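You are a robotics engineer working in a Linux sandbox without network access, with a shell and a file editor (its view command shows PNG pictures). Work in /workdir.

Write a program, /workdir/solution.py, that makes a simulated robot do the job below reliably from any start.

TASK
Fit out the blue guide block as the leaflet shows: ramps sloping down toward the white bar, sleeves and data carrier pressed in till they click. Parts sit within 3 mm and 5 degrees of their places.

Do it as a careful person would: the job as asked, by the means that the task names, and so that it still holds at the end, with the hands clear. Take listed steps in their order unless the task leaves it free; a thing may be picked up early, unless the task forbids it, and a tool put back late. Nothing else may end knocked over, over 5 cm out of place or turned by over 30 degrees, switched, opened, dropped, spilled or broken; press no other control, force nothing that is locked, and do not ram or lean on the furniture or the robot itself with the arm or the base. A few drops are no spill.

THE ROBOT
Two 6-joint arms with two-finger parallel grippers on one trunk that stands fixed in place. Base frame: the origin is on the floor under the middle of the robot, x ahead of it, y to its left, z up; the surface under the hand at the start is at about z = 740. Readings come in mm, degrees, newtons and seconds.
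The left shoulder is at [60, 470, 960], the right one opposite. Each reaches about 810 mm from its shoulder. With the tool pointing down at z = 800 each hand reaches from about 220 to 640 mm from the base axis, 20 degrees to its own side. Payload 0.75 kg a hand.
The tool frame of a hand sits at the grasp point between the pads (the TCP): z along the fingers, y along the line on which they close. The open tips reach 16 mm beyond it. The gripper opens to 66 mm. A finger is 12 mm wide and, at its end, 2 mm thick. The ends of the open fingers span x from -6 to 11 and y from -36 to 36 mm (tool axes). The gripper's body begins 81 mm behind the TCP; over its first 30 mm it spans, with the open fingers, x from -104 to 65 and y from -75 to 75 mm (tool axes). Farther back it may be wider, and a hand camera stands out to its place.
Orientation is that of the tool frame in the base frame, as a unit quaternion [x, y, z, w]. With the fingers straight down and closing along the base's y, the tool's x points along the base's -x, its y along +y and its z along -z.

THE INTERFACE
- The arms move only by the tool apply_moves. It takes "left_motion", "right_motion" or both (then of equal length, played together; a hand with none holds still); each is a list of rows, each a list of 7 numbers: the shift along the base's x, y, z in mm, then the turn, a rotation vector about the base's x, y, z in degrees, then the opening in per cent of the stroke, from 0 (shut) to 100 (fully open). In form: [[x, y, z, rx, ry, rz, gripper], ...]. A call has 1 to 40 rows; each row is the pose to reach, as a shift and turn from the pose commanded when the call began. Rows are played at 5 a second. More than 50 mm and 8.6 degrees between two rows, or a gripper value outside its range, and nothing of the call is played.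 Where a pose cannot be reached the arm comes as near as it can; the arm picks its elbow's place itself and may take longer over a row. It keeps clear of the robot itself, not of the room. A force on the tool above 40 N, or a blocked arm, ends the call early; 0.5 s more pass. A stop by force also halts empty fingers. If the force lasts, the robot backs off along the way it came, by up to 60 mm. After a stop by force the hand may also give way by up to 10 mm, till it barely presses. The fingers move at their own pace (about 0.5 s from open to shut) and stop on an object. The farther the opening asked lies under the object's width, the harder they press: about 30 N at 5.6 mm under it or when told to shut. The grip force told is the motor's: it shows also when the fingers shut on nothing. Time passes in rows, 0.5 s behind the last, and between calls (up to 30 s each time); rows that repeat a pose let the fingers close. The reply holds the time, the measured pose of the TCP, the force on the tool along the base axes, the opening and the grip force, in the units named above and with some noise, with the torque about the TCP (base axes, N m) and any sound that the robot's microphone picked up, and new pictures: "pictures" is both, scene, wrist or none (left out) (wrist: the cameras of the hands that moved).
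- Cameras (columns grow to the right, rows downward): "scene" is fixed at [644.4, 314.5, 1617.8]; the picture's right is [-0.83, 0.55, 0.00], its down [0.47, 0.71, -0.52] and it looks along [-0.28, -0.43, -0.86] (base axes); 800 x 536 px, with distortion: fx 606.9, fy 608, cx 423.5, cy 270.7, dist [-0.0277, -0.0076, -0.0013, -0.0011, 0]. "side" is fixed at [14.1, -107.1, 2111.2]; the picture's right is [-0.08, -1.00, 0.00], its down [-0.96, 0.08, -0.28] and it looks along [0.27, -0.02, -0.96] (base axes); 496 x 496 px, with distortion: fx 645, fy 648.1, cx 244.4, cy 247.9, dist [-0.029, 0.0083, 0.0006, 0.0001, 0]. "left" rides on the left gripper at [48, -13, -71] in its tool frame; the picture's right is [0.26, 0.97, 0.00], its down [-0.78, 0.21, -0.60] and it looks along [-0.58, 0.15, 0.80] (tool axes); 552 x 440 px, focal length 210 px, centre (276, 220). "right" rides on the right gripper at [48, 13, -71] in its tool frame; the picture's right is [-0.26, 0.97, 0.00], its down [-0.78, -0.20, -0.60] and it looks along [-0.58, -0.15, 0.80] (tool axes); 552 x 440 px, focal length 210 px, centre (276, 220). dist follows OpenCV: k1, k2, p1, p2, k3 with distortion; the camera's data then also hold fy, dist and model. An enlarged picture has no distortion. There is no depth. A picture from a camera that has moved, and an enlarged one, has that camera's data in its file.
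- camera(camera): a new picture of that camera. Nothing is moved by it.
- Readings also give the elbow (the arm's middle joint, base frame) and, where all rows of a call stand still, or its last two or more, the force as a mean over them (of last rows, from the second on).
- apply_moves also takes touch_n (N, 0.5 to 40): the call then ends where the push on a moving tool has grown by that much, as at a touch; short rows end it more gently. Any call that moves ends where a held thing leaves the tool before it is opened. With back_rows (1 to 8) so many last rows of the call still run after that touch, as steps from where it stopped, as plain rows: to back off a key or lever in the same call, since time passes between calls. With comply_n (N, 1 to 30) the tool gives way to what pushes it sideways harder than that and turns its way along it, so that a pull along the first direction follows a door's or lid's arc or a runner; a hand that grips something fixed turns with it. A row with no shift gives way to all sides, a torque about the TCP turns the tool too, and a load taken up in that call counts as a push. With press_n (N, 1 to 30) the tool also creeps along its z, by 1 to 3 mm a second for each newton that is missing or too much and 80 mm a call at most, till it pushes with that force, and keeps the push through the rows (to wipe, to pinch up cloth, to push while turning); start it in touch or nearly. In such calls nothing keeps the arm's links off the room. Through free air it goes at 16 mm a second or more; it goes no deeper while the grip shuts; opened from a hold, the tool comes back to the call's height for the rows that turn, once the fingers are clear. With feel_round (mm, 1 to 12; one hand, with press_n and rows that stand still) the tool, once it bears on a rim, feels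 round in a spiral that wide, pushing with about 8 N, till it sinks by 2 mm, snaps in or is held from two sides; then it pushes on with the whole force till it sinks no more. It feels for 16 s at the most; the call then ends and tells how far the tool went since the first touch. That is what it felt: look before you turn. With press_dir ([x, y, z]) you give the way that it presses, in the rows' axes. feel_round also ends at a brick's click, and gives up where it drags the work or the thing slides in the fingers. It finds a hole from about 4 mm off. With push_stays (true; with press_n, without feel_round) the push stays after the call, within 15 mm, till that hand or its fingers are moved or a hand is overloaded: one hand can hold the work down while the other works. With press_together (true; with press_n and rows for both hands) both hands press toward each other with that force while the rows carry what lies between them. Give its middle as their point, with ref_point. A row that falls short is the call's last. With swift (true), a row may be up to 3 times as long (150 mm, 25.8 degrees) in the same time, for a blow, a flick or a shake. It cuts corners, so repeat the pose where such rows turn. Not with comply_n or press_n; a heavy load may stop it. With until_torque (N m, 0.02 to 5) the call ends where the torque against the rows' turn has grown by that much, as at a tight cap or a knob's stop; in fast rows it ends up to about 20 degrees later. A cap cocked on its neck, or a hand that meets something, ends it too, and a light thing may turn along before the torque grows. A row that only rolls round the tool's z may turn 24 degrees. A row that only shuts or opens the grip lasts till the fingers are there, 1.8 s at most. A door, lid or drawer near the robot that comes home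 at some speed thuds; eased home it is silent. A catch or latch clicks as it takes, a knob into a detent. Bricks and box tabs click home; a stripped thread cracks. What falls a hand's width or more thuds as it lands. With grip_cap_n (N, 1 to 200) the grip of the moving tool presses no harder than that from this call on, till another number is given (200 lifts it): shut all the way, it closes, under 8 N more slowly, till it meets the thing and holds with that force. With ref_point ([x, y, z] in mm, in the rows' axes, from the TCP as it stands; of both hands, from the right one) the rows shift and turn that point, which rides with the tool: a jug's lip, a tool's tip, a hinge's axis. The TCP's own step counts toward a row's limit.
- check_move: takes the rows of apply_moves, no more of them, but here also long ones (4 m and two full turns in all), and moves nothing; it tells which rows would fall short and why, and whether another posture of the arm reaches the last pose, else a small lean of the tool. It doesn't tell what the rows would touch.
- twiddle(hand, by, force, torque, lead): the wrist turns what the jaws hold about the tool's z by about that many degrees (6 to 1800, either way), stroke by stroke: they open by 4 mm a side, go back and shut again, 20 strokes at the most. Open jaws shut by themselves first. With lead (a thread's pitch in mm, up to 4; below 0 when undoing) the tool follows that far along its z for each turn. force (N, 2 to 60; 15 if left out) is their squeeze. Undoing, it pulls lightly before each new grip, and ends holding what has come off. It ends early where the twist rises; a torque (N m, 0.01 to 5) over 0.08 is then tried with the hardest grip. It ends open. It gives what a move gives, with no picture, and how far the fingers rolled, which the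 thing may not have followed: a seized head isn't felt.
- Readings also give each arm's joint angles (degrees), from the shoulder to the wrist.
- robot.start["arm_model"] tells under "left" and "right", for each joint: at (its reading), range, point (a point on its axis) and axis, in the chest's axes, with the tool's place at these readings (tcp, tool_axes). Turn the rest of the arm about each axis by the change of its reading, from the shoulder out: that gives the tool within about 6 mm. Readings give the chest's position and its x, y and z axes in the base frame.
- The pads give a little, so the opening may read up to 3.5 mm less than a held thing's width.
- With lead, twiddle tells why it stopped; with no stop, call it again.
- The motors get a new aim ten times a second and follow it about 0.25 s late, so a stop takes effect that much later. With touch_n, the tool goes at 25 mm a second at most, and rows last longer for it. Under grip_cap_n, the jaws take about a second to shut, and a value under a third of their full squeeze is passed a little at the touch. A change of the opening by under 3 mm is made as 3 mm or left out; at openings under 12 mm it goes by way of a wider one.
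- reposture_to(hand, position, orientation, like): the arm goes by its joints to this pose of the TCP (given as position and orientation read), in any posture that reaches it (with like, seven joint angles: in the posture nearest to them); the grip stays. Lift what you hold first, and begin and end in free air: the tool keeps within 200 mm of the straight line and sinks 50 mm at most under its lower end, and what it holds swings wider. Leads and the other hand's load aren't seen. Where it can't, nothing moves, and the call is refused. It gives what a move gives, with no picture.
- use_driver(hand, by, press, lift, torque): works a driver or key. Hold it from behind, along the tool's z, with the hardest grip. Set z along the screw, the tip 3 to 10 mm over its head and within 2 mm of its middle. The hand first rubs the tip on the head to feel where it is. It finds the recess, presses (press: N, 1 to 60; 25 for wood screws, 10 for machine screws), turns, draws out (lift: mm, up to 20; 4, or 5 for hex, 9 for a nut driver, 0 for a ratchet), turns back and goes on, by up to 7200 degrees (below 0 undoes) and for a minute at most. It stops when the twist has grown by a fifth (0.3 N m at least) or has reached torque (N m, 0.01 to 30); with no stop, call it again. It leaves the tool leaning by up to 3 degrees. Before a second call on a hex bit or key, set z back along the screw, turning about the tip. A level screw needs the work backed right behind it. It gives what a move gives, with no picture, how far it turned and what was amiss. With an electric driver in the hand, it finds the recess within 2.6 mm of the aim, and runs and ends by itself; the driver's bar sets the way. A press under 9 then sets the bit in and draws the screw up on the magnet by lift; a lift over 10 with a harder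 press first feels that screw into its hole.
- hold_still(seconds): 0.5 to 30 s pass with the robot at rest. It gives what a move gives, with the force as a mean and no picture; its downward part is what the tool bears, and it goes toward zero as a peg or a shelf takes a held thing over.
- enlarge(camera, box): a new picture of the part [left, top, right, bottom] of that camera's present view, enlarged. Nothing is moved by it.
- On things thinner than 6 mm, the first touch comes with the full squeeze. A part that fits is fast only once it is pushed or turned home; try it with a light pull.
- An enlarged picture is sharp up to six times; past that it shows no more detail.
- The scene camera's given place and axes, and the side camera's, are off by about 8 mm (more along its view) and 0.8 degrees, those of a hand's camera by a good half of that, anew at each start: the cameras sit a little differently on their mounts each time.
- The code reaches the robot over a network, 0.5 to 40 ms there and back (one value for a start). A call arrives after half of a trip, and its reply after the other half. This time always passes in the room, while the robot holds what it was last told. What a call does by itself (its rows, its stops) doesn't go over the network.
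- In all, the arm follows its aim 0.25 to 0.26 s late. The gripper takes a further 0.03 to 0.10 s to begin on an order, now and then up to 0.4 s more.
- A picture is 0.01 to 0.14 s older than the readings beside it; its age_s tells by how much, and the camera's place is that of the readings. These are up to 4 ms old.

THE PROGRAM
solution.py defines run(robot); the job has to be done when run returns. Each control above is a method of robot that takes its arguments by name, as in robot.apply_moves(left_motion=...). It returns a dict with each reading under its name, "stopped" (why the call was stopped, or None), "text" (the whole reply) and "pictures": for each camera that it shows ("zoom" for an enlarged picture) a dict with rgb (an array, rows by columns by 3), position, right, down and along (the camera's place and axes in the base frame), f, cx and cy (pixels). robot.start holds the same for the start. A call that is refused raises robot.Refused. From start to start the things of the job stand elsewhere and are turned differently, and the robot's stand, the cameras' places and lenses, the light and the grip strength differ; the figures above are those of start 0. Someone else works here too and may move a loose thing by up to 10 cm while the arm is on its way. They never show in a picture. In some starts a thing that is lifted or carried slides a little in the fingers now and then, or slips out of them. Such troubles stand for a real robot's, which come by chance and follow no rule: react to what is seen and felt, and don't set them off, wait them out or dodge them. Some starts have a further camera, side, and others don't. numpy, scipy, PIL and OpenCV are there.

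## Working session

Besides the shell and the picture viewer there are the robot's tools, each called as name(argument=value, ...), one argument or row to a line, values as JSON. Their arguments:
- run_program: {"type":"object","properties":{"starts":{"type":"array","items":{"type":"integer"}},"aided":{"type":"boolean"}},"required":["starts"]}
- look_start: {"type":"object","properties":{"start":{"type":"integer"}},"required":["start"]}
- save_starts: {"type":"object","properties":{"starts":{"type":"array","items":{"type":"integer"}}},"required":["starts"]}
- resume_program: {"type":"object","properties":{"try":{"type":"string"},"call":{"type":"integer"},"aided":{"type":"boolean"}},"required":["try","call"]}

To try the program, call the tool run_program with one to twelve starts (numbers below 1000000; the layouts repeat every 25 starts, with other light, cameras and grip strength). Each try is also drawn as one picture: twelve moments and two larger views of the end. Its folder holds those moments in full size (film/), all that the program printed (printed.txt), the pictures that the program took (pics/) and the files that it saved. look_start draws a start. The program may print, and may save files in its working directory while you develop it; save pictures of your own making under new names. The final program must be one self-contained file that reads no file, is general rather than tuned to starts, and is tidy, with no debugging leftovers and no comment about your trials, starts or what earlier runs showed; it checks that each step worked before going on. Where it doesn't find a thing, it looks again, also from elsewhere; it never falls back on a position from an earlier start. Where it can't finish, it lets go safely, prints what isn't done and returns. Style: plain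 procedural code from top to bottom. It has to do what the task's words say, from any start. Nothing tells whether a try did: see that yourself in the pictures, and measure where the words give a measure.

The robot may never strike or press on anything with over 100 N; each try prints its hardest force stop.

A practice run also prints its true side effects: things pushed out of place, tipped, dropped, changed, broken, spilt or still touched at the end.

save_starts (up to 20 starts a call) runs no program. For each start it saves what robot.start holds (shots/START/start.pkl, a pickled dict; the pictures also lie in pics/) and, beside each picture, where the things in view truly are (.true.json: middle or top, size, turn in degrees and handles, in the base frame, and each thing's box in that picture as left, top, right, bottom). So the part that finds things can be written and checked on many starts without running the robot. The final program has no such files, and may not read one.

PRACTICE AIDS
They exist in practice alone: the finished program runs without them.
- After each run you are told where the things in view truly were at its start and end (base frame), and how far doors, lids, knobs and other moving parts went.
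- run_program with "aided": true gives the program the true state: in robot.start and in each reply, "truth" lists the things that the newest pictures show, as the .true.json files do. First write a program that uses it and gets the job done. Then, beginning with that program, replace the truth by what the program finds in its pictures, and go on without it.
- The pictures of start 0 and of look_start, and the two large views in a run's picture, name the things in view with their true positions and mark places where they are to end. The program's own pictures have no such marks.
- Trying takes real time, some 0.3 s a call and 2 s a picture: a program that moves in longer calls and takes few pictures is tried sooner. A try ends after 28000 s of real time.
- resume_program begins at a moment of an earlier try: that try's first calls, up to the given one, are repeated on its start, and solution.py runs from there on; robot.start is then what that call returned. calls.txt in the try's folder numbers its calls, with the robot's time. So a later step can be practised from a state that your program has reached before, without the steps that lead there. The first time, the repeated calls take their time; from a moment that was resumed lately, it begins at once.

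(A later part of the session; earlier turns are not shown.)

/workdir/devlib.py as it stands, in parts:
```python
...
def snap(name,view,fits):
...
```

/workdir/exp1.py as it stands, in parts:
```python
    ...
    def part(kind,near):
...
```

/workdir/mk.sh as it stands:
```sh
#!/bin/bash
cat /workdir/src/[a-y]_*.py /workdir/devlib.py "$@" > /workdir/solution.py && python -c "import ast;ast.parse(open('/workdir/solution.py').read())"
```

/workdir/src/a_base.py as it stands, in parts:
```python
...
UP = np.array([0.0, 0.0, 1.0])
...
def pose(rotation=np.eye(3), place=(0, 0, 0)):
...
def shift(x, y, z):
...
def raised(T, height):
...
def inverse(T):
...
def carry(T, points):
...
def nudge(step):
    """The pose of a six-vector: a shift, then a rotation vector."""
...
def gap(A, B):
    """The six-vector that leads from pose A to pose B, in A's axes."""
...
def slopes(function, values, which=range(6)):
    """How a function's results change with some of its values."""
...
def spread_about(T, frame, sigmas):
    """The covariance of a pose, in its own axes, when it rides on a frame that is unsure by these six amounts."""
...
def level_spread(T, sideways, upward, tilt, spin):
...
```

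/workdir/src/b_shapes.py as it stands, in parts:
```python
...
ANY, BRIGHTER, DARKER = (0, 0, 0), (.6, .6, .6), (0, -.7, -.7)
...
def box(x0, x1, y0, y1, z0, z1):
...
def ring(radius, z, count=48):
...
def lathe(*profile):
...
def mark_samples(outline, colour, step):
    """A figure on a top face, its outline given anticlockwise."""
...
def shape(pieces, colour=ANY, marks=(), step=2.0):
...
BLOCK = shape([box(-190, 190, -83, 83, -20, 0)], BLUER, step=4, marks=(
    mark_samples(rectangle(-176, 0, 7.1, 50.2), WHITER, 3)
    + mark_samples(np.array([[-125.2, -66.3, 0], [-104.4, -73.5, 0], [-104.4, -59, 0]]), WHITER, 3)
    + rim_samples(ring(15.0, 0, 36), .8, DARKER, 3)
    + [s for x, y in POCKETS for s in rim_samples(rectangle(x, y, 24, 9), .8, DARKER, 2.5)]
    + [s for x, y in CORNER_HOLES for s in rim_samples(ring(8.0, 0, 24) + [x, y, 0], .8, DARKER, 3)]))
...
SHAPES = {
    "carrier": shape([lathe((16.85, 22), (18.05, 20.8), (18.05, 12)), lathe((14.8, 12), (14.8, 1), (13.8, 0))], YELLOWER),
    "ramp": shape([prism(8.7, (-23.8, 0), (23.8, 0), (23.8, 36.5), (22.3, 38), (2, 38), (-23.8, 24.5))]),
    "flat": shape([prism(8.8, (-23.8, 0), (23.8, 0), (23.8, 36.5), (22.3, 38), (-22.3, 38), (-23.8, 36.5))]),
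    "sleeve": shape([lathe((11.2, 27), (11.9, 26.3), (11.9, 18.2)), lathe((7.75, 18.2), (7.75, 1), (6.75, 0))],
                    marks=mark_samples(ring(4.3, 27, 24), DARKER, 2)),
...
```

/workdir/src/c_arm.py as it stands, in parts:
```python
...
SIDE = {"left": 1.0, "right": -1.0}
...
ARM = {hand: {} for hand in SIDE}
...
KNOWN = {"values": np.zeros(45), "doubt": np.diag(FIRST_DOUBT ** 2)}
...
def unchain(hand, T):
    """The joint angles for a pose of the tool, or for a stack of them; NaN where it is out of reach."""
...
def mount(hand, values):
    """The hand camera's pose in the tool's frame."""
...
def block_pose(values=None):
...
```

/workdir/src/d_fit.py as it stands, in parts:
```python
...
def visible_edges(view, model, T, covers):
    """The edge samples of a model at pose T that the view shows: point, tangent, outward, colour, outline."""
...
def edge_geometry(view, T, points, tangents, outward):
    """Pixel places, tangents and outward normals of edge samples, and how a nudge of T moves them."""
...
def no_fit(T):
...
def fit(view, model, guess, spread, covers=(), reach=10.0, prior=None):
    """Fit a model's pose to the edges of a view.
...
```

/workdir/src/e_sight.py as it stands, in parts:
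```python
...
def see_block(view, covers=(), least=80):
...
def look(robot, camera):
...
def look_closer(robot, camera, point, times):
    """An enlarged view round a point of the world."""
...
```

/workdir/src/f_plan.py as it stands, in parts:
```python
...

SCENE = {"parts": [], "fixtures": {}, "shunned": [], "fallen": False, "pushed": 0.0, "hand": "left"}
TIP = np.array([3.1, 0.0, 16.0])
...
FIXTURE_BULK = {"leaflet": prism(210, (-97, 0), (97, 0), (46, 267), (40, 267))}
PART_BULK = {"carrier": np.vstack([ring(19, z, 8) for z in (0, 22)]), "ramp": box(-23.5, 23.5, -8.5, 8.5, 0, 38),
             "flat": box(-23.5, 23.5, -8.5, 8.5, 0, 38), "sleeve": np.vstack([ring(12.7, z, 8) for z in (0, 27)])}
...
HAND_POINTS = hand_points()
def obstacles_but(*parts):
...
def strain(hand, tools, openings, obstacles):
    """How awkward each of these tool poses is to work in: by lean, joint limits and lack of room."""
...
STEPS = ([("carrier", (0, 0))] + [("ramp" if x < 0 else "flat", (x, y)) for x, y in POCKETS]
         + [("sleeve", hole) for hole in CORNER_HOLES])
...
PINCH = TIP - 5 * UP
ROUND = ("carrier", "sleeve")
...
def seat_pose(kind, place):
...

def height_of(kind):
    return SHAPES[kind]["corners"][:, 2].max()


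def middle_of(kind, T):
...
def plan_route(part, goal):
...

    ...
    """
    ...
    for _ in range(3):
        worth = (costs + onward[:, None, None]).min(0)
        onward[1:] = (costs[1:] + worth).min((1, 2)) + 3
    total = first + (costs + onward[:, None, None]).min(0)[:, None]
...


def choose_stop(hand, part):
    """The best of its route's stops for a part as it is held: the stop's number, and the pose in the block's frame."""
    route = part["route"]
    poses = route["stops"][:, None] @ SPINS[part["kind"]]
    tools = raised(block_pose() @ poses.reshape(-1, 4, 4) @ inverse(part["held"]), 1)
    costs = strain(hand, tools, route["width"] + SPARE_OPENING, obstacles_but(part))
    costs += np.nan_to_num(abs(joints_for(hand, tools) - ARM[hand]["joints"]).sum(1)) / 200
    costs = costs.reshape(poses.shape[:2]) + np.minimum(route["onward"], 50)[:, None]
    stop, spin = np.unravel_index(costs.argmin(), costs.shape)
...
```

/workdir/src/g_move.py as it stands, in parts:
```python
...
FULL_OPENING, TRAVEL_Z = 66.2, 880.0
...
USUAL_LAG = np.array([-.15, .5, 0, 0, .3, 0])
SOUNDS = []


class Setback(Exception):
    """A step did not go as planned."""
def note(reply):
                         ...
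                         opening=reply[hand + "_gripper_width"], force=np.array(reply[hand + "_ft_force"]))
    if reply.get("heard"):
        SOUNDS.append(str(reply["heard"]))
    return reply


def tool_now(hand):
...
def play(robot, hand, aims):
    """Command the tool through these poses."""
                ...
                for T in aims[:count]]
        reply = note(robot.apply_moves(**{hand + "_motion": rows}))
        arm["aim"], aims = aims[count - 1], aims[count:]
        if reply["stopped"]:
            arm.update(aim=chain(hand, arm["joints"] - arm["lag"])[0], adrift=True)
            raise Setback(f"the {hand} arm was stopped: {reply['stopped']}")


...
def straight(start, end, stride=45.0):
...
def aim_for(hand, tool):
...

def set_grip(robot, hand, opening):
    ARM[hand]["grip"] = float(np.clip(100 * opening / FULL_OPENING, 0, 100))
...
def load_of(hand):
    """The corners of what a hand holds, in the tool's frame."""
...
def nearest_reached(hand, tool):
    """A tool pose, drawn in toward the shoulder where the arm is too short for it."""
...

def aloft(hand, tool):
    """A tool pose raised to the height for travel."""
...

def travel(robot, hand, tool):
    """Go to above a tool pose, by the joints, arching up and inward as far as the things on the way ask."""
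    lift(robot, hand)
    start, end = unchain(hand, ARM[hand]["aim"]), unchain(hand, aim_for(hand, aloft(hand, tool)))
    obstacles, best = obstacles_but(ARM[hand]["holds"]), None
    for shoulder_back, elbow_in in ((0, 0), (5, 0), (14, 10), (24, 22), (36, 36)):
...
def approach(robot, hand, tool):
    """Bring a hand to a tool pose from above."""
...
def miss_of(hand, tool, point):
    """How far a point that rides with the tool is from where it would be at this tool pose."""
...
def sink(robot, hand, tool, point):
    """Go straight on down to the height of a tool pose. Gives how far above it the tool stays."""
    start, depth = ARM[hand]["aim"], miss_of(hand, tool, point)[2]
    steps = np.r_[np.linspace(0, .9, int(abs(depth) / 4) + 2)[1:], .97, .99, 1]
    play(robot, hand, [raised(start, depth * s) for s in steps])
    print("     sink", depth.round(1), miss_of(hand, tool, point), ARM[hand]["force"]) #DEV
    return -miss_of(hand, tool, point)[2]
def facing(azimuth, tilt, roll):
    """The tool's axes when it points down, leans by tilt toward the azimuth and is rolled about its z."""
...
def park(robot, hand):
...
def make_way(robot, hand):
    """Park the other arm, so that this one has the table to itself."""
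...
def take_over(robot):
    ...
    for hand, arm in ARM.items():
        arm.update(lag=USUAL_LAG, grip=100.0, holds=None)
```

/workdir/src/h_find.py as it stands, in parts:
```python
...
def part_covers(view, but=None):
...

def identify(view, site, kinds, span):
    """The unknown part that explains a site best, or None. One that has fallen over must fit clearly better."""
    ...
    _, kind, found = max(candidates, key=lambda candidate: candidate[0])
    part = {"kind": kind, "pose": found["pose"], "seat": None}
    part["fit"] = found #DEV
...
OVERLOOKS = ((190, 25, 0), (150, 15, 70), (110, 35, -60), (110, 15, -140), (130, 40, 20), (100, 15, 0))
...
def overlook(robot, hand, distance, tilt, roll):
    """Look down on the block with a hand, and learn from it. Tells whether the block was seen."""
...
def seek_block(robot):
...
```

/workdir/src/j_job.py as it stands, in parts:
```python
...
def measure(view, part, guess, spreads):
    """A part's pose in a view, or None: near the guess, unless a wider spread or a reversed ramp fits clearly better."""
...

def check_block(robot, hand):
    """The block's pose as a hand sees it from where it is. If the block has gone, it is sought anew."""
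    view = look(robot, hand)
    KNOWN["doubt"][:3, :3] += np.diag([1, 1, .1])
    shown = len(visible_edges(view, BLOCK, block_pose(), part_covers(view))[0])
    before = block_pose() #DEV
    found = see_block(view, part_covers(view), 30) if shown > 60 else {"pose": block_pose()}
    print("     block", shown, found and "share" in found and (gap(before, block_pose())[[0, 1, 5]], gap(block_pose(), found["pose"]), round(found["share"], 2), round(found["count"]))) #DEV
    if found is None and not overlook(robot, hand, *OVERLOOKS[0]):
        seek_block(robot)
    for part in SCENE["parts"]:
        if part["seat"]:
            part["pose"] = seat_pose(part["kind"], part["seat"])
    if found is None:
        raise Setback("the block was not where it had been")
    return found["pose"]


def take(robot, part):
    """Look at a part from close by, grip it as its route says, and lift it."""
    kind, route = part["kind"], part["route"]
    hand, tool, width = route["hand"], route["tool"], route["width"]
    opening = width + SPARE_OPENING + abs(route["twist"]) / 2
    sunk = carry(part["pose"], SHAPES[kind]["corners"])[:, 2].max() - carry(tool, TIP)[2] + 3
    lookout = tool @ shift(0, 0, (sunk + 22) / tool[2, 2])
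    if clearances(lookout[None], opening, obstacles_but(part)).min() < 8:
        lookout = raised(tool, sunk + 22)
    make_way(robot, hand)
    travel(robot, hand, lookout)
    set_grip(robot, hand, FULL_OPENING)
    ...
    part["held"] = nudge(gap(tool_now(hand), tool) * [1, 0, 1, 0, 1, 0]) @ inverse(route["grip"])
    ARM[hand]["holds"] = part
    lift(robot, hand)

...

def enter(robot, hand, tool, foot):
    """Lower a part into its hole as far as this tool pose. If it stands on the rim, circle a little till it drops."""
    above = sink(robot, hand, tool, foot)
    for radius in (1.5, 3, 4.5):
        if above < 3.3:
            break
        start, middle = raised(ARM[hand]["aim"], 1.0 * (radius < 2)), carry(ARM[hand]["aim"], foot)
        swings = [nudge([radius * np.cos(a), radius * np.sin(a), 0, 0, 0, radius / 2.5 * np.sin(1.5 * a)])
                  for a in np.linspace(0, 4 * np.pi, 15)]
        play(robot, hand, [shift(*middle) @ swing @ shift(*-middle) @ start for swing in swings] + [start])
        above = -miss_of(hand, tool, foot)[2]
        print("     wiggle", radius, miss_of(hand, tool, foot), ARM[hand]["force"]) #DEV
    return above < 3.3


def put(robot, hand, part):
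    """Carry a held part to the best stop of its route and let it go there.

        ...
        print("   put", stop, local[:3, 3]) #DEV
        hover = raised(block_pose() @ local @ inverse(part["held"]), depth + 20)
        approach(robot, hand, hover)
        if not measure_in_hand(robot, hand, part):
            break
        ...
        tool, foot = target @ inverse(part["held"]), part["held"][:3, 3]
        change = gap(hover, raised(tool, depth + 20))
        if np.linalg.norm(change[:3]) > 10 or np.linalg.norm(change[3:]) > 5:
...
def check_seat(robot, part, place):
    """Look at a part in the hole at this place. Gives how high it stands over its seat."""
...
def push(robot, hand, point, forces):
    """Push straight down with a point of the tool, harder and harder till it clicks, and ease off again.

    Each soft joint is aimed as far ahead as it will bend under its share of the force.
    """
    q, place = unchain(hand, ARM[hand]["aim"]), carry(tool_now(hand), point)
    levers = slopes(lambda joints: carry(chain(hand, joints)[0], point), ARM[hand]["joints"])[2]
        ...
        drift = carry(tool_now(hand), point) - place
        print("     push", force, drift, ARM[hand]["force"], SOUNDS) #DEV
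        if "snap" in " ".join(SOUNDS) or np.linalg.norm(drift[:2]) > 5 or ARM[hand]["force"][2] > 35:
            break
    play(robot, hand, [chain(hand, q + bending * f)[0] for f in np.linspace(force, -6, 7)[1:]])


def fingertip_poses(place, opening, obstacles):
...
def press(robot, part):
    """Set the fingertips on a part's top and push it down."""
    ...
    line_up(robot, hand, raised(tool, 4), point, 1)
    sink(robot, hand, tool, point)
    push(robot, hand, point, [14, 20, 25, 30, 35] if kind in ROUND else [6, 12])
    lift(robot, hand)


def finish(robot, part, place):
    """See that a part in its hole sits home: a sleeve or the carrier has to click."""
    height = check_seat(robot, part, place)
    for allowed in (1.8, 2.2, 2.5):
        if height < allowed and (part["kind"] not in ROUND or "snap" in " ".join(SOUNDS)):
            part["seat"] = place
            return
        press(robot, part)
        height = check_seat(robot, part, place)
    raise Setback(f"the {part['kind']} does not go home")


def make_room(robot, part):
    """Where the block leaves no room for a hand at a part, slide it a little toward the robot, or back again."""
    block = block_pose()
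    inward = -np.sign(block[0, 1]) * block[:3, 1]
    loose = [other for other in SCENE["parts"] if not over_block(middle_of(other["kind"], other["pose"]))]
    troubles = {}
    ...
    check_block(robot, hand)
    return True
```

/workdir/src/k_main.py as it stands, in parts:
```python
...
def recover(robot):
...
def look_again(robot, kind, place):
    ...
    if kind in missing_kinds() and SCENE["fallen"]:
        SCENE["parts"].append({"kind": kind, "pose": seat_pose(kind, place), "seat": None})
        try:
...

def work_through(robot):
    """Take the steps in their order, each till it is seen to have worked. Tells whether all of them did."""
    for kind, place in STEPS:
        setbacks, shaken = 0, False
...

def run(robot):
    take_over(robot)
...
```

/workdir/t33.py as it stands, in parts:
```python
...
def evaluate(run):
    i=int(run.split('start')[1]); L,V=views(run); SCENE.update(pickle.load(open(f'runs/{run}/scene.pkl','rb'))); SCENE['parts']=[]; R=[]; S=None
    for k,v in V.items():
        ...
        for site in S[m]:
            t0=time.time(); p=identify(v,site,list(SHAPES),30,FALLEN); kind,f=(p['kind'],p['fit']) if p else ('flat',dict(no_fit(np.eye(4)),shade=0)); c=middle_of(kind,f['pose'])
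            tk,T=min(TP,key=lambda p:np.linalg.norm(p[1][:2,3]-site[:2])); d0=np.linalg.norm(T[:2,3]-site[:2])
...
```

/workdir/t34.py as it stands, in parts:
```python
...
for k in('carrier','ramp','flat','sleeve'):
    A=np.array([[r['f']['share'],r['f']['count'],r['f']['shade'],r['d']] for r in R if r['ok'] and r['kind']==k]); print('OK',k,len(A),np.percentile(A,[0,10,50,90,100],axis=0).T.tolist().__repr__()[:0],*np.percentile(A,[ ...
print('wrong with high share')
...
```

View /workdir/my/a.png

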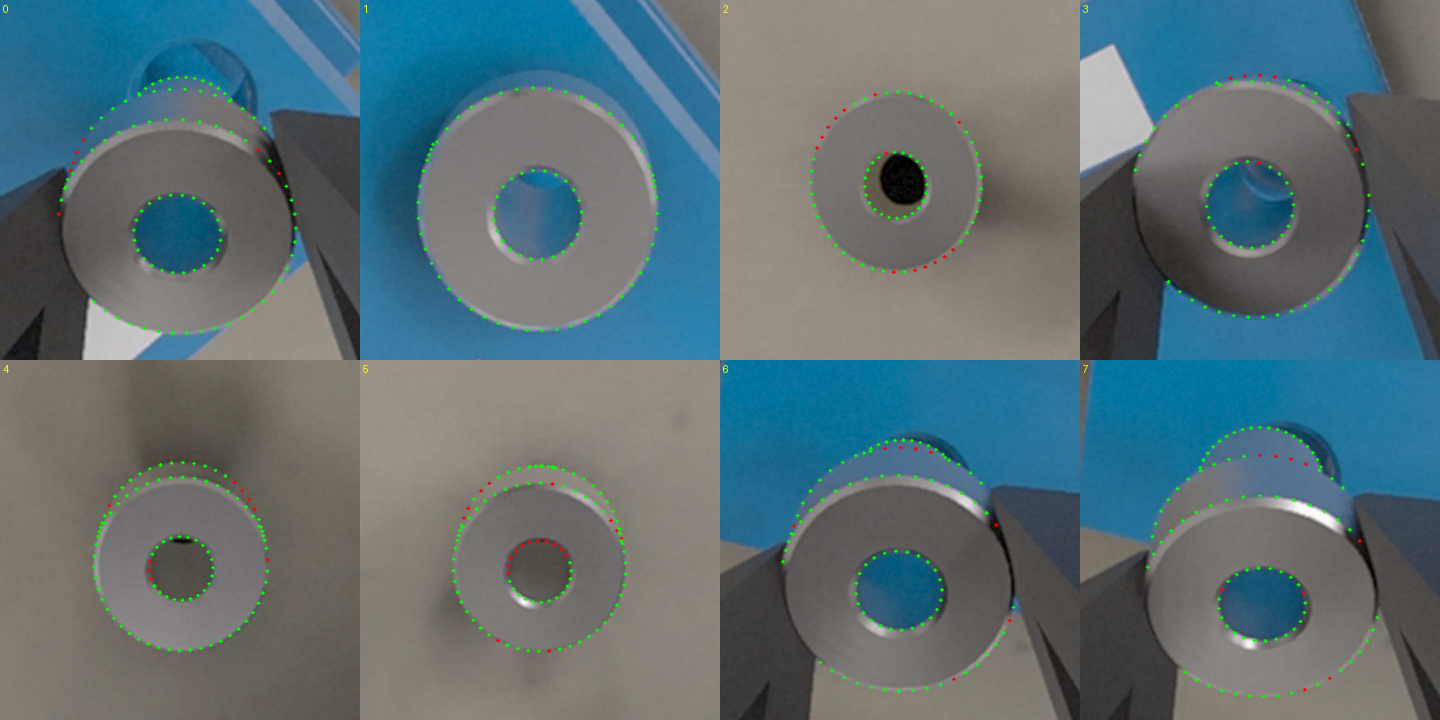

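```bash
cd /workdir && python - <<'E'
p='src/b_shapes.py'; s=open(p).read()
a=s.index('    "sleeve": shape(')
s=s[:a]+'''    "sleeve": shape([lathe((12.05, 26.4), (12.05, 18)), lathe((7.85, 18), (7.85, 1), (6.85, 0))],
                    marks=mark_samples(ring(4.45, 26.4, 24), ANY, 2)),
}
'''
open(p,'w').write(s)
E
cat > t44.py <<'E'
exec(open('dv.py').read())
KNOWN['values'][:3]=[400,-100,0]
SCENE['parts']=[{'kind':k,'pose':seat_pose(k,p),'seat':p} for k,p in STEPS[:5]]
for place in [(160,68),(-160,68)]:
  for up,back in [(20,0),(20,14),(35,14),(50,20),(70,20)]:
    out=[]
    for spin in range(0,360,30):
        R=facing(spin,0,0); T=raised(seat_pose('sleeve',place),18+up); T[:3,3]-=back*R[:,0]
        tool=pose(R,T[:3,3]+22.5*UP)@shift(*-PINCH)
        v={'rgb':np.zeros((440,552,3)),'f':210,'centre':np.array([275.5,219.5]),'camera':'right','opening':23,'eye':tool@mount('right',KNOWN['values'])}
        cov=part_covers(v)+[(T,SHAPES['sleeve']['hulls'])]
        B=block_pose(); p,t,o,c,ol=visible_edges(v,BLOCK,B,cov); rates=edge_geometry(v,B,p,t,o)[3]
        sc=np.linalg.norm(rates[:,:3],axis=1); w=.25/np.hypot(.35,.12*sc)**2
        prior=spread_about(B,v['eye'],[1,1,1.5,.3,.3,.3]); C=np.linalg.inv((rates.T*w)@rates+np.linalg.inv(prior))
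        J=slopes(lambda s:carry(nudge(s),(*place,0)),np.zeros(6)); S=J@C@J.T
        out.append(f"{len(p):3d}:{np.sqrt(S[0,0]+S[1,1]):.2f}")
    print(place,up,back,' '.join(out))
E
OMP_NUM_THREADS=1 python t44.py
```

```text
(160, 68) 20 0  86:0.24  80:0.24  69:0.36  67:0.34  37:0.31  48:0.28 257:0.12 272:0.12 122:0.14 203:0.15 157:0.18  92:0.22
(160, 68) 20 14 107:0.19  80:0.19  76:0.26  82:0.25  47:0.23  49:0.20 212:0.12 253:0.11 151:0.10 204:0.11 159:0.13  98:0.16
(160, 68) 35 14 120:0.19 101:0.19  80:0.27  91:0.26  63:0.24  50:0.21 232:0.12 266:0.11 152:0.11 228:0.12 168:0.14 105:0.17
(160, 68) 50 20 128:0.18 115:0.18  83:0.25  92:0.24  90:0.23  53:0.20 230:0.12 275:0.11 139:0.12 247:0.11 172:0.13 117:0.15
(160, 68) 70 20 138:0.18 124:0.18  85:0.26  98:0.25 110:0.23  80:0.16 233:0.12 278:0.12 149:0.13 282:0.12 182:0.14 132:0.15
(-160, 68) 20 0 364:0.10 264:0.12  93:0.18 116:0.22 107:0.26 132:0.27 139:0.22  62:0.22 101:0.23 227:0.16 199:0.14 181:0.13
(-160, 68) 20 14 344:0.09 206:0.11  81:0.15 122:0.17 108:0.19 128:0.21 159:0.17  96:0.17  97:0.18 228:0.12 218:0.11 226:0.10
(-160, 68) 35 14 348:0.10 232:0.11  88:0.15 134:0.17 122:0.20 134:0.21 185:0.17 126:0.17  96:0.18 231:0.13 235:0.11 238:0.10
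(-160, 68) 50 20 347:0.10 235:0.11 105:0.13 134:0.16 121:0.18 133:0.20 193:0.15 178:0.16  90:0.16 223:0.12 256:0.11 261:0.10
(-160, 68) 70 20 348:0.11 246:0.12 120:0.13 143:0.17 128:0.19 141:0.21 198:0.15 217:0.16 112:0.16 220:0.13 278:0.11 276:0.11
```

```bash
cd /workdir && grep "found\|@.*found" runs/015_start1/trace.txt | paste - - | cut -c1-130; python - <<'E'
p='src/g_move.py'; s=open(p).read()
a=s.index("def aloft"); b=s.index("def travel")
s=s[:a]+'''def height_lacking(hand, tool):
    """How much higher a tool pose has to be for travel."""
    return TRAVEL_Z - carry(tool, np.vstack([HAND_POINTS[:, :3], load_of(hand)]))[:, 2].min()


def aloft(hand, tool):
    """The aim for a tool pose that is raised to the height for travel."""
    return aim_for(hand, nearest_reached(hand, raised(tool, max(0, height_lacking(hand, tool)))))


def lift(robot, hand):
    """Straight up to the height for travel, gently at first."""
    start, here = ARM[hand]["aim"], tool_now(hand)
    lacking = height_lacking(hand, here)
    if lacking > 15:
        freed = raised(start, min(lacking, 30))
        play(robot, hand, straight(start, freed, 15) + straight(freed, aloft(hand, raised(here, lacking + 12))))


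'''+s[b:]
s=s.replace('''    start, end = unchain(hand, ARM[hand]["aim"]), unchain(hand, aim_for(hand, aloft(hand, tool)))
''','''    start, end = aimed_joints(hand), unchain(hand, aloft(hand, tool))
''')
s=s.replace('''def set_grip(''','''def aimed_joints(hand):
    q = unchain(hand, ARM[hand]["aim"])
    if not np.isfinite(q).all():
        ARM[hand]["adrift"] = True
        raise Setback(f"the {hand} arm is at the end of its reach")
    return q


def set_grip(''')
s=s.replace('''miss_of(hand, tool, point)[2]
    steps''','''min(0, miss_of(hand, tool, point)[2])
    steps''').replace("depth.round(1)","round(depth, 1)")
s=s.replace('''        reply = note(robot.apply_moves(**{hand + "_motion": rows}))
''','''        try:
            reply = note(robot.apply_moves(**{hand + "_motion": rows}))
        except robot.Refused as refusal:
            raise Setback(f"a move of the {hand} arm was refused: {refusal}")
''')
s=s.replace("arm.update(lag=USUAL_LAG, grip=100.0, holds=None)","arm.update(lag=USUAL_LAG, grip=100.0, holds=None, adrift=False)")
open(p,'w').write(s)

p='src/f_plan.py'; s=open(p).read()
s=s.replace('''"pushed": 0.0, "hand": "left"}''','''"pushed": 0.0, "hand": "left", "confirmed": False}''')
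s=s.replace('''        worth = (costs + onward[:, None, None]).min(0)
        onward[1:] = (costs[1:] + worth).min((1, 2)) + 3''','''        by_grip = (costs + onward[:, None, None]).min(0)
        onward[1:] = (costs[1:] + by_grip).min((1, 2)) + 3''')
s=s.replace('''    """The best of its route's stops for a part as it is held: the stop's number, and the pose in the block's frame."""
''','''    """The best of its route's stops for a part as it is held: the stop's number, and the pose in the block's frame.

    A camera that looks toward the block's middle sees more of the block.
    """
''')
s=s.replace('''    costs = costs.reshape(poses.shape[:2])''','''    costs -= (tools[:, :2, 0] * (tools[:, :2, 3] - block_pose()[:2, 3])).sum(1) / 600
    costs = costs.reshape(poses.shape[:2])''')
s=s.replace('''def height_of(kind):
    return SHAPES[kind]["corners"][:, 2].max()''','''def height_of(kind):
    return PART_BULK[kind][:, 2].max()''')
s=s.replace("box(-23.5, 23.5, -8.5, 8.5, 0, 38)","box(-23.8, 23.8, -8.8, 8.8, 0, 38)")
open(p,'w').write(s)

p='src/j_job.py'; s=open(p).read()
a=s.index("def check_block"); b=s.index("def take")
s=s[:a]+'''def check_block(robot, hand):
    """The block's pose as a hand sees it from where it is.

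    If the view does not bear the block out, it is sought anew; only right after that is such a view passed over.
    """
    view, confirmed = look(robot, hand), SCENE["confirmed"]
    KNOWN["doubt"][:3, :3] += np.diag([1, 1, .1])
    shown = len(visible_edges(view, BLOCK, block_pose(), part_covers(view))[0])
    before = block_pose() #DEV
    found = see_block(view, part_covers(view), 18) if shown > 24 else None
    print("     block", shown, found and (gap(before, block_pose())[[0, 1, 5]], gap(block_pose(), found["pose"]), round(float(found["share"]), 2), round(found["count"]))) #DEV
    if not found and shown > 24: snap("block", view, [fit(view, BLOCK, block_pose(), level_spread(block_pose(), 1, 1, .3, .3), part_covers(view), 4)]) #DEV
    SCENE["confirmed"] = False
    if found is None and shown > 24 and not confirmed:
        find_block_again(robot, hand)
        raise Setback("the block was not made out where it had been")
    return found["pose"] if found else block_pose()


def find_block_again(robot, hand):
    if not overlook(robot, hand, *OVERLOOKS[0]):
        seek_block(robot)
    SCENE["confirmed"] = True


'''+s[b:]
a=s.index("def enter"); b=s.index("def put")
s=s[:a]+'''def enter(robot, hand, tool, foot):
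    """Lower a part into its hole as far as this tool pose. If it stands on the rim, ease off and circle till it drops."""
    above = sink(robot, hand, tool, foot)
    deep = ARM[hand]["aim"]
    eased, middle = raised(deep, above - 1), shift(*carry(deep, foot))
    for radius in (1.5, 2.5, 4):
        if above < 3.3:
            break
        swings = [nudge([radius * np.cos(a), radius * np.sin(a), 0, 0, 0, radius / 2.5 * np.sin(1.5 * a)])
                  for a in np.linspace(0, 4 * np.pi, 14)]
        play(robot, hand, [middle @ swing @ inverse(middle) @ eased for swing in swings] + [eased, raised(deep, 2)])
        above = -miss_of(hand, tool, foot)[2]
        print("     wiggle", radius, miss_of(hand, tool, foot), ARM[hand]["force"]) #DEV
    return above < 3.3


'''+s[b:]
s=s.replace('''        hover = raised(block_pose() @ local @ inverse(part["held"]), depth + 20)
        approach(robot, hand, hover)
''','''        hover = raised(block_pose() @ local @ inverse(part["held"]), depth + 22)
        aside = shift(*-12 * hover[:2, 0], 0) @ hover
        approach(robot, hand, aside if np.isfinite(strain(hand, aside[None], 30, obstacles_but(part))[0]) else hover)
''').replace("raised(tool, depth + 20))","raised(tool, depth + 22))")
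s=s.replace('''    q, place = unchain(hand, ARM[hand]["aim"]), carry''','''    q, place = aimed_joints(hand), carry''')
s=s.replace('''    Each soft joint is aimed as far ahead as it will bend under its share of the force.
    """
''','''    Each soft joint is aimed as far ahead as it will bend under its share of the force. Tells whether it clicked.
    """
    SOUNDS.clear()
''')
s=s.replace('''np.linspace(force, -6, 7)[1:]])
''','''np.linspace(force, -6, 7)[1:]])
    return "snap" in " ".join(SOUNDS)
''')
s=s.replace('''    sink(robot, hand, tool, point)
    push(robot, hand, point, [14, 20, 25, 30, 35] if kind in ROUND else [6, 12])
''','''    sink(robot, hand, tool, point)
    part["clicked"] = "snap" in " ".join(SOUNDS) or push(robot, hand, point, [14, 20, 25, 30, 35] if kind in ROUND else [6, 12])
''')
open(p,'w').write(s)
E
grep -n "seat_pose(part\|part\[\"seat\"\]" src/*.py
```

```text
   found scene sleeve [ 428.44 -454.68  754.15] [-0.   -0.01  1.  ] 0 0.77 90	      @ 37 found
   found scene carrier [ 534.82 -531.29  749.84] [ 0. -0.  1.] 1 0.82 72	      @ 37 found
   found scene flat [453.83 306.06 758.08] [ 0.   -0.01  1.  ] -73 0.86 127	      @ 38 found
   found scene ramp [445.15 174.14 758.41] [ 0. -0.  1.] -83 0.9 100	      @ 38 found
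   found scene ramp [622.76 168.28 756.77] [-0. -0.  1.] 44 0.96 121	      @ 39 found
   found scene sleeve [ 520.11 -302.01  752.08] [-0.01 -0.01  1.  ] 0 0.67 76	      @ 40 found
   found scene flat [375.9  131.57 755.06] [0. 0. 1.] -151 0.95 120	      @ 41 found
   found right sleeve [ 328.39 -383.55  755.1 ] [-0.01  0.    1.  ] 0 0.73 77	      @ 108 found
   found right sleeve [ 594.71 -519.34  756.2 ] [ 0.01 -0.01  1.  ] -1 0.72 76	      @ 109 found
src/j_job.py:168:    off = inverse(seat_pose(part["kind"], place)) @ part["pose"]
src/j_job.py:255:            part["seat"] = place
src/k_main.py:43:    loose = [part for part in SCENE["parts"] if part["kind"] == kind and not part["seat"]]
src/k_main.py:63:    return any(part["seat"] == place for part in SCENE["parts"])
```

```bash
cd /workdir && python - <<'E'
p='src/g_move.py'; s=open(p).read()
s=s.replace("SOUNDS = []\n","")
s=s.replace('''    if reply.get("heard"):
        SOUNDS.append(str(reply["heard"]))
''','''    if "snap" in str(reply.get("heard")):
        SCENE["in work"]["clicked"] = True
''')
open(p,'w').write(s)
p='src/f_plan.py'; s=open(p).read()
s=s.replace('''SCENE = {"parts": [], "fixtures": {}, "shunned": [], "fallen": False, "pushed": 0.0, "hand": "left", "confirmed": False}''','''SCENE = {"parts": [], "fixtures": {}, "shunned": [], "hand": "left", "in work": {},
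         "fallen": False, "confirmed": False, "pushed": 0.0}''')
open(p,'w').write(s)
p='src/h_find.py'; s=open(p).read()
s=s.replace('''part = {"kind": kind, "pose": found["pose"], "seat": None}''','''part = new_part(kind, found["pose"])''')
s=s.replace('''def identify(''','''def new_part(kind, T):
    return {"kind": kind, "pose": T, "seat": None, "clicked": False}


def identify(''')
open(p,'w').write(s)
p='src/j_job.py'; s=open(p).read()
s=s.replace(''' Tells whether it clicked.
    """
    SOUNDS.clear()
''','''
    """
''').replace('''    return "snap" in " ".join(SOUNDS)
''','').replace('''part["clicked"] = "snap" in " ".join(SOUNDS) or push(''','''push(''')
s=s.replace('''ARM[hand]["force"], SOUNDS) #DEV''','''ARM[hand]["force"]) #DEV''').replace('''if "snap" in " ".join(SOUNDS) or np''','''if SCENE["in work"]["clicked"] or np''')
s=s.replace('''    make_way(robot, hand)
    travel(robot, hand, raised(tool, 15))''','''    SCENE["in work"] = part
    make_way(robot, hand)
    travel(robot, hand, raised(tool, 15))''')
s=s.replace('''    ARM[hand]["holds"] = part
    lift(robot, hand)''','''    ARM[hand]["holds"] = SCENE["in work"] = part
    part["clicked"] = False
    lift(robot, hand)''')
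a=s.index("def finish"); b=s.index("def make_room")
s=s[:a]+'''def finish(robot, part, place):
    """See that a part in its hole sits home, and press it if not: a sleeve or the carrier has to click."""
    for presses in range(4):
        if presses:
            press(robot, part)
        height = check_seat(robot, part, place)
        if part["kind"] in ROUND:
            allowed = 4 if part["clicked"] else 1.5 if presses == 3 else -np.inf
        else:
            allowed = 1.6 + .4 * presses
        if height < allowed:
            part.update(seat=place, pose=seat_pose(part["kind"], place))
            return
    raise Setback(f"the {part['kind']} does not go home")


'''+s[b:]
s=s.replace('''    SCENE["confirmed"] = False
    if found is None''','''    SCENE["confirmed"] = False
    follow_block()
    if found is None''').replace('''    SCENE["confirmed"] = True

''','''    SCENE["confirmed"] = True
    follow_block()

''').replace('''def check_block(''','''def follow_block():
    for part in SCENE["parts"]:
        if part["seat"]:
            part["pose"] = seat_pose(part["kind"], part["seat"])


def check_block(''')
s=s.replace('''    if not overlook(robot, hand, *OVERLOOKS[0]):
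        seek_block(robot)
    SCENE["pushed"] +=''','''    follow_block()
    find_block_again(robot, hand)
    SCENE["pushed"] +=''').replace('''    check_block(robot, hand)
    return True''','''    return True''')
open(p,'w').write(s)
p='src/k_main.py'; s=open(p).read()
s=s.replace("        SOUNDS.clear()\n","")
s=s.replace('''{"kind": kind, "pose": seat_pose(kind, place), "seat": None}''','''new_part(kind, seat_pose(kind, place))''')
s=s.replace('''def run(robot):''','''def inspect(robot):
    """With the hands parked, look at every part once more. Tells whether all of them are seen in their places."""
    for hand in SIDE:
        park(robot, hand)
    view = look(robot, "scene")
    see_block(view, part_covers(view))
    follow_block()
    for part in SCENE["parts"]:
        T = part["pose"]
        view = look_closer(robot, "scene", middle_of(part["kind"], T), 6)
        seen = measure(view, part, T, [level_spread(T, 1.2, 1, .5, 1), level_spread(T, 3, 3, 3, 3)])
        if seen is None or np.linalg.norm(gap(T, seen)[:3]) > 4:
            part["seat"] = None
    return all(is_done(place) for _, place in STEPS)


def run(robot):''')
s=s.replace('''        work_through(robot)
        recover(robot)
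''','''        if work_through(robot) and not inspect(robot):
            work_through(robot)
        recover(robot)
''')
open(p,'w').write(s)
s=open('t33.py').read()
s=s.replace("identify(v,site,list(SHAPES),30,FALLEN); kind,f=(p['kind'],p['fit']) if p else ('flat',dict(no_fit(np.eye(4)),shade=0))","identify(v,site,list(SHAPES),30); kind,f=(p['kind'],p['fit']) if p else ('flat',dict(no_fit(np.eye(4)),shade=(0,0)))").replace("SCENE['parts']=[];","SCENE['parts']=[]; SCENE['fallen']=bool(FALLEN);")
open('t33.py','w').write(s)
s=open('t34.py').read().replace("r['f']['shade']","r['f']['shade'][0]"); open('t34.py','w').write(s)
E
./mk.sh; export OMP_NUM_THREADS=1; timeout 570 python t33.py 013_start1 013_start6 013_start11 | tail -1; python t34.py
```

```text
417 0.31985408968205076
OK carrier 19  [0.62 0.73 0.85 0.95] [46.74 46.74 54.66 78.34] [1.05 1.05 1.25 1.37] [0.76 0.76 2.08 6.93]
OK ramp 66  [0.78 0.8  0.95 0.98] [ 59.44  95.16 110.16 129.71] [0.23 0.26 0.3  0.48] [0.81 1.01 2.82 6.51]
OK flat 60  [0.74 0.78 0.9  0.98] [ 68.58 106.39 119.29 136.64] [0.85 1.02 1.24 1.79] [0.15 0.74 2.48 7.17]
OK sleeve 33  [0.56 0.64 0.75 0.89] [ 55.12  72.21  94.49 121.2 ] [0.5  0.74 0.88 2.14] [1.18 1.33 2.47 8.09]
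wrong with high share
start1 129 left [ 546. -574.] carrier 1.0 true carrier 16 3 share 0.8 66 1.11
start11 128 left [450. 140.] ramp 1.0 true ramp 15 -179 share 0.72 68 0.29
start1 53 left [ 426. -476.] sleeve 1.0 true sleeve 19 -63 share 0.71 78 0.73
missed 12 of 97
   start1 46 side flat [366. 136.];   start1 53 left sleeve [ 520. -316.];   start1 54 left ramp [454. 160.];   start1 56 left ramp [606. 156.];   start1 80 right sleeve [ 330. -380.];   start1 81 right sleeve [ 540. -302.];   start6 45 side sleeve [ 610. -448.];   start11 45 side ramp [392.  98.];   start11 65 right sleeve [234. -80.];   start11 120 right carrier [ 554. -398.];   start11 120 right carrier [ 552. -372.];   start11 132 left sleeve [ 524. -578.];
```

run_program(
  starts=[0,12,6,11,3,9],
)

```text
start 0: the program ran to its end; ended at 1081 s after 768 calls; force stops 6, the hardest at 40 N; side effects: none; picture: runs/016_start0/film.png
truly, at the start (base frame, mm): guide block middle [405.0, -115.0, 782.0], turned -93.0 degrees; ramp shoe middle [424.0, 139.0, 759.0], turned 102.0 degrees; ramp shoe middle [491.0, 181.0, 759.0], turned -93.0 degrees; flat shoe middle [538.0, -98.0, 759.0], turned 3.0 degrees; flat shoe middle [348.0, 136.0, 759.0], turned 35.0 degrees; bolt sleeve middle [555.0, -237.0, 753.0], turned 68.0 degrees; bolt sleeve middle [534.0, -183.0, 753.0], turned 58.0 degrees; bolt sleeve middle [508.0, -536.0, 753.0], turned 171.0 degrees; bolt sleeve middle [428.0, -534.0, 753.0], turned 131.0 degrees; data carrier middle [570.0, -420.0, 751.0], turned 78.0 degrees
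truly, at the end (base frame, mm): guide block middle [405.0, -115.0, 782.0], turned -93.0 degrees; ramp shoe middle [441.0, -39.0, 824.0], turned -93.0 degrees; ramp shoe middle [377.0, -36.0, 824.0], turned -93.0 degrees; flat shoe middle [370.0, -192.0, 824.0], turned -93.0 degrees; flat shoe middle [434.0, -194.0, 824.0], turned -93.0 degrees; bolt sleeve middle [330.0, -272.0, 821.0], turned 75.0 degrees; bolt sleeve middle [466.0, -278.0, 821.0], turned 47.0 degrees; bolt sleeve middle [344.0, 48.0, 821.0], turned 175.0 degrees; bolt sleeve middle [480.0, 41.0, 821.0], turned -73.0 degrees; data carrier middle [405.0, -115.0, 824.0], turned 116.0 degrees
Setback: the sleeve is not seen in its place
Setback: no hand gets at the sleeve
Setback: the right arm was stopped: stopped in row 3 (right hand): the force on the tool passed its limit at 40 N (the readings are from after the sto
Setback: the right arm was stopped: stopped in row 4 (right hand): the force on the tool passed its limit at 40 N (the readings are from after the sto
Setback: the right arm was stopped: stopped in row 4 (right hand): the force on the tool passed its limit at 40 N (the readings are from after the sto
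Setback: the right arm was stopped: stopped in row 4 (right hand): the force on the tool passed its limit at 40 N (the readings are from after the sto
Setback: the right arm was stopped: stopped in row 4 (right hand): the force on the tool passed its limit at 40 N (the readings are from after the sto
Setback: the right arm was stopped: stopped in row 4 (right hand): the force on the tool passed its limit at 40 N (the readings are from after the sto
The guide block is fitted out.
wiggles 9 blocked 2 calls 769 pics 228 cpu 87

start 12: the program ran to its end; ended at 1054 s after 743 calls; force stops 0; side effects: none; picture: runs/016_start12/film.png
truly, at the start (base frame, mm): guide block middle [386.0, -136.0, 782.0], turned -96.0 degrees; ramp shoe middle [410.0, 165.0, 759.0], turned -116.0 degrees; ramp shoe middle [459.0, 151.0, 759.0], turned -78.0 degrees; flat shoe middle [535.0, 19.0, 759.0], turned 20.0 degrees; flat shoe middle [561.0, 124.0, 759.0], turned -89.0 degrees; bolt sleeve middle [353.0, -431.0, 753.0], turned -114.0 degrees; bolt sleeve middle [524.0, -192.0, 753.0], turned -54.0 degrees; bolt sleeve middle [599.0, -305.0, 753.0], turned -167.0 degrees; bolt sleeve middle [293.0, -441.0, 753.0], turned 72.0 degrees; data carrier middle [606.0, -479.0, 751.0], turned 10.0 degrees; leaflet middle [729.0, -40.0, 873.0], turned -100.0 degrees
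truly, at the end (base frame, mm): guide block middle [353.0, -136.0, 782.0], turned -99.0 degrees; ramp shoe middle [398.0, -65.0, 824.0], turned -99.0 degrees; ramp shoe middle [335.0, -54.0, 824.0], turned -99.0 degrees; flat shoe middle [372.0, -219.0, 824.0], turned -99.0 degrees; flat shoe middle [309.0, -208.0, 824.0], turned -99.0 degrees; bolt sleeve middle [447.0, 10.0, 821.0], turned -141.0 degrees; bolt sleeve middle [313.0, 33.0, 821.0], turned -14.0 degrees; bolt sleeve middle [394.0, -305.0, 821.0], turned -86.0 degrees; bolt sleeve middle [260.0, -283.0, 821.0], turned 113.0 degrees; data carrier middle [353.0, -136.0, 824.0], turned 50.0 degrees; green hose plug middle [280.0, 605.0, 747.0], turned 90.0 degrees; red hose plug middle [325.0, 605.0, 747.0], turned 90.0 degrees; yellow hose plug middle [370.0, 605.0, 747.0], turned 90.0 degrees
   pushed 29.55503502504953 [  3.48 -29.56   0.     0.     0.    -3.58]
   pushed 31.671882169382485 [ 1.27 -2.12  0.    0.    0.   -0.36]
   pushed 31.985761973686362 [-0.55 -0.31  0.    0.    0.   -0.09]
   pushed 32.34081890251418 [-0.45 -0.36  0.    0.    0.    0.11]
   pushed 33.445922885987144 [ 1.58 -1.11  0.    0.    0.   -0.01]
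Setback: the sleeve is not where it was
Setback: the fingers have missed the sleeve
Setback: the sleeve is not where it was
The guide block is fitted out.
wiggles 2 blocked 0 calls 744 pics 308 cpu 168

start 6: the program ran to its end; ended at 850 s after 517 calls; force stops 0; side effects: none; picture: runs/016_start6/film.png
truly, at the start (base frame, mm): guide block middle [495.0, -99.0, 782.0], turned -102.0 degrees; ramp shoe middle [332.0, 146.0, 759.0], turned 88.0 degrees; ramp shoe middle [574.0, 152.0, 759.0], turned -44.0 degrees; flat shoe middle [658.0, 101.0, 759.0], turned -151.0 degrees; flat shoe middle [309.0, 206.0, 759.0], turned 10.0 degrees; bolt sleeve middle [468.0, -553.0, 753.0], turned -51.0 degrees; bolt sleeve middle [548.0, -465.0, 753.0], turned 19.0 degrees; bolt sleeve middle [336.0, -293.0, 753.0], turned 11.0 degrees; bolt sleeve middle [603.0, -441.0, 753.0], turned -27.0 degrees; data carrier middle [630.0, -356.0, 751.0], turned -32.0 degrees; leaflet middle [771.0, -148.0, 873.0], turned -91.0 degrees
truly, at the end (base frame, mm): guide block middle [495.0, -99.0, 782.0], turned -102.0 degrees; ramp shoe middle [479.0, -16.0, 824.0], turned -102.0 degrees; ramp shoe middle [542.0, -30.0, 824.0], turned -102.0 degrees; flat shoe middle [510.0, -182.0, 824.0], turned -102.0 degrees; flat shoe middle [448.0, -169.0, 824.0], turned 78.0 degrees; bolt sleeve middle [460.0, 71.0, 821.0], turned -45.0 degrees; bolt sleeve middle [593.0, 44.0, 821.0], turned 82.0 degrees; bolt sleeve middle [396.0, -242.0, 821.0], turned 43.0 degrees; bolt sleeve middle [529.0, -270.0, 821.0], turned -5.0 degrees; data carrier middle [495.0, -99.0, 824.0], turned -2.0 degrees; yellow hose plug middle [420.0, 655.0, 747.0], turned 90.0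 degrees
Setback: the block was not made out where it had been
Setback: the sleeve does not stand right in its place
The guide block is fitted out.
wiggles 19 blocked 4 calls 518 pics 130 cpu 70

start 11: the program ran to its end; ended at 412 s after 334 calls; force stops 0; side effects: none; picture: runs/016_start11/film.png
truly, at the start (base frame, mm): guide block middle [410.0, -120.0, 782.0], turned -90.0 degrees; ramp shoe middle [395.0, 118.0, 759.0], turned -85.0 degrees; ramp shoe middle [418.0, 185.0, 759.0], turned -58.0 degrees; flat shoe middle [547.0, 35.0, 759.0], turned 41.0 degrees; flat shoe middle [307.0, 127.0, 759.0], turned -162.0 degrees; bolt sleeve middle [536.0, -327.0, 753.0], turned 91.0 degrees; bolt sleeve middle [285.0, -278.0, 753.0], turned -23.0 degrees; bolt sleeve middle [230.0, -74.0, 753.0], turned -65.0 degrees; bolt sleeve middle [512.0, -560.0, 753.0], turned 109.0 degrees; data carrier middle [534.0, -382.0, 751.0], turned -158.0 degrees; leaflet middle [720.0, -101.0, 873.0], turned -89.0 degrees
truly, at the end (base frame, mm): guide block middle [410.0, -120.0, 782.0], turned -90.0 degrees; ramp shoe middle [378.0, -42.0, 824.0], turned -90.0 degrees; ramp shoe middle [442.0, -42.0, 824.0], turned -90.0 degrees; flat shoe middle [547.0, 35.0, 759.0], turned 41.0 degrees; flat shoe middle [378.0, -198.0, 824.0], turned 90.0 degrees; bolt sleeve middle [536.0, -327.0, 753.0], turned 91.0 degrees; bolt sleeve middle [285.0, -278.0, 753.0], turned -23.0 degrees; bolt sleeve middle [230.0, -74.0, 753.0], turned -65.0 degrees; bolt sleeve middle [512.0, -560.0, 753.0], turned 109.0 degrees; data carrier middle [410.0, -120.0, 824.0], turned -119.0 degrees
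Setback: the block was not made out where it had been
Setback: no hand gets at the flat
Setback: no hand gets at the flat
Setback: no hand gets at the flat
Setback: no hand gets at the flat
Setback: no hand gets at the flat
Setback: no hand gets at the flat
Setback: no hand gets at the flat
Setback: no hand gets at the flat
Setback: no hand gets at the flat
Setback: no hand gets at the flat
Not done: flat at (78, 32), sleeve at (-160, -68), sleeve at (-160, 68), sleeve at (160, -68), sleeve at (160, 68)
wiggles 1 blocked 0 calls 335 pics 169 cpu 88

start 3: the program ran to its end; ended at 942 s after 577 calls; force stops 1, the hardest at 45 N; side effects: none; picture: runs/016_start3/film.png
truly, at the start (base frame, mm): guide block middle [440.0, -58.0, 782.0], turned -90.0 degrees; ramp shoe middle [495.0, 399.0, 759.0], turned -59.0 degrees; ramp shoe middle [541.0, 242.0, 759.0], turned -63.0 degrees; flat shoe middle [471.0, 227.0, 759.0], turned -157.0 degrees; flat shoe middle [531.0, 295.0, 759.0], turned -5.0 degrees; bolt sleeve middle [559.0, -127.0, 753.0], turned 15.0 degrees; bolt sleeve middle [447.0, -436.0, 753.0], turned 53.0 degrees; bolt sleeve middle [609.0, -255.0, 753.0], turned -152.0 degrees; bolt sleeve middle [369.0, -371.0, 753.0], turned 109.0 degrees; data carrier middle [309.0, -325.0, 751.0], turned 39.0 degrees
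truly, at the end (base frame, mm): guide block middle [434.0, -60.0, 782.0], turned -91.0 degrees; ramp shoe middle [468.0, 18.0, 824.0], turned -91.0 degrees; ramp shoe middle [404.0, 19.0, 824.0], turned -91.0 degrees; flat shoe middle [401.0, -137.0, 824.0], turned 89.0 degrees; flat shoe middle [465.0, -138.0, 824.0], turned 89.0 degrees; bolt sleeve middle [255.0, -183.0, 753.0], turned 19.0 degrees; bolt sleeve middle [370.0, 102.0, 821.0], turned 13.0 degrees; bolt sleeve middle [369.0, -218.0, 832.0], turned -17.0 degrees; bolt sleeve middle [506.0, 99.0, 821.0], turned 149.0 degrees; data carrier middle [434.0, -60.0, 824.0], turned -3.0 degrees; blue hose plug middle [285.0, 655.0, 747.0], turned 90.0 degrees; green hose plug middle [330.0, 655.0, 747.0], turned 90.0 degrees; red hose plug middle [375.0, 655.0, 747.0], turned 90.0 degrees; yellow hose plug middle [420.0, 655.0, 747.0], turned 90.0 degrees
Setback: the sleeve is not seen in its place
Setback: the sleeve lies otherwise than it seemed
Setback: the block was not made out where it had been
Setback: the sleeve is not where it was
Setback: the right arm was stopped: stopped in row 2 (right hand): the force on the tool passed its limit at 45 N (the readings are from after the sto
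Setback: the sleeve is not seen in its place
Setback: the sleeve is not where it was
Setback: the sleeve is not where it was
Setback: the sleeve lies otherwise than it seemed
Setback: the sleeve is not where it was
Not done: sleeve at (160, -68), sleeve at (160, 68)
wiggles 11 blocked 2 calls 578 pics 178 cpu 126

start 9: the program ran to its end; ended at 816 s after 508 calls; force stops 0; side effects: none; picture: runs/016_start9/film.png
truly, at the start (base frame, mm): guide block middle [415.0, -79.0, 782.0], turned -71.0 degrees; ramp shoe middle [337.0, 272.0, 759.0], turned 115.0 degrees; ramp shoe middle [582.0, 232.0, 759.0], turned -110.0 degrees; flat shoe middle [698.0, 240.0, 759.0], turned -117.0 degrees; flat shoe middle [407.0, 258.0, 759.0], turned -155.0 degrees; bolt sleeve middle [423.0, -347.0, 753.0], turned 61.0 degrees; bolt sleeve middle [427.0, -478.0, 753.0], turned -25.0 degrees; bolt sleeve middle [734.0, -280.0, 753.0], turned -2.0 degrees; bolt sleeve middle [325.0, -363.0, 753.0], turned 157.0 degrees; data carrier middle [615.0, -85.0, 751.0], turned -45.0 degrees
truly, at the end (base frame, mm): guide block middle [415.0, -79.0, 782.0], turned -71.0 degrees; ramp shoe middle [359.0, -15.0, 824.0], turned -71.0 degrees; ramp shoe middle [420.0, 5.0, 824.0], turned -71.0 degrees; flat shoe middle [470.0, -142.0, 824.0], turned -71.0 degrees; flat shoe middle [410.0, -163.0, 824.0], turned -71.0 degrees; bolt sleeve middle [299.0, 51.0, 821.0], turned 93.0 degrees; bolt sleeve middle [428.0, 94.0, 821.0], turned -62.0 degrees; bolt sleeve middle [530.0, -209.0, 821.0], turned 102.0 degrees; bolt sleeve middle [402.0, -252.0, 821.0], turned 159.0 degrees; data carrier middle [415.0, -79.0, 824.0], turned 13.0 degrees; blue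 hose plug middle [285.0, 655.0, 747.0], turned 90.0 degrees; green hose plug middle [330.0, 655.0, 747.0], turned 90.0 degrees; red hose plug middle [375.0, 655.0, 747.0], turned 90.0 degrees; yellow hose plug middle [420.0, 655.0, 747.0], turned 90.0 degrees
Setback: the right arm was stopped: stopped in row 1 (right hand): the held thing left the tool; the commanded pose is now the measured one
Setback: the block was not made out where it had been
Setback: the sleeve is not where it was
The guide block is fitted out.
wiggles 5 blocked 1 calls 509 pics 140 cpu 92
```

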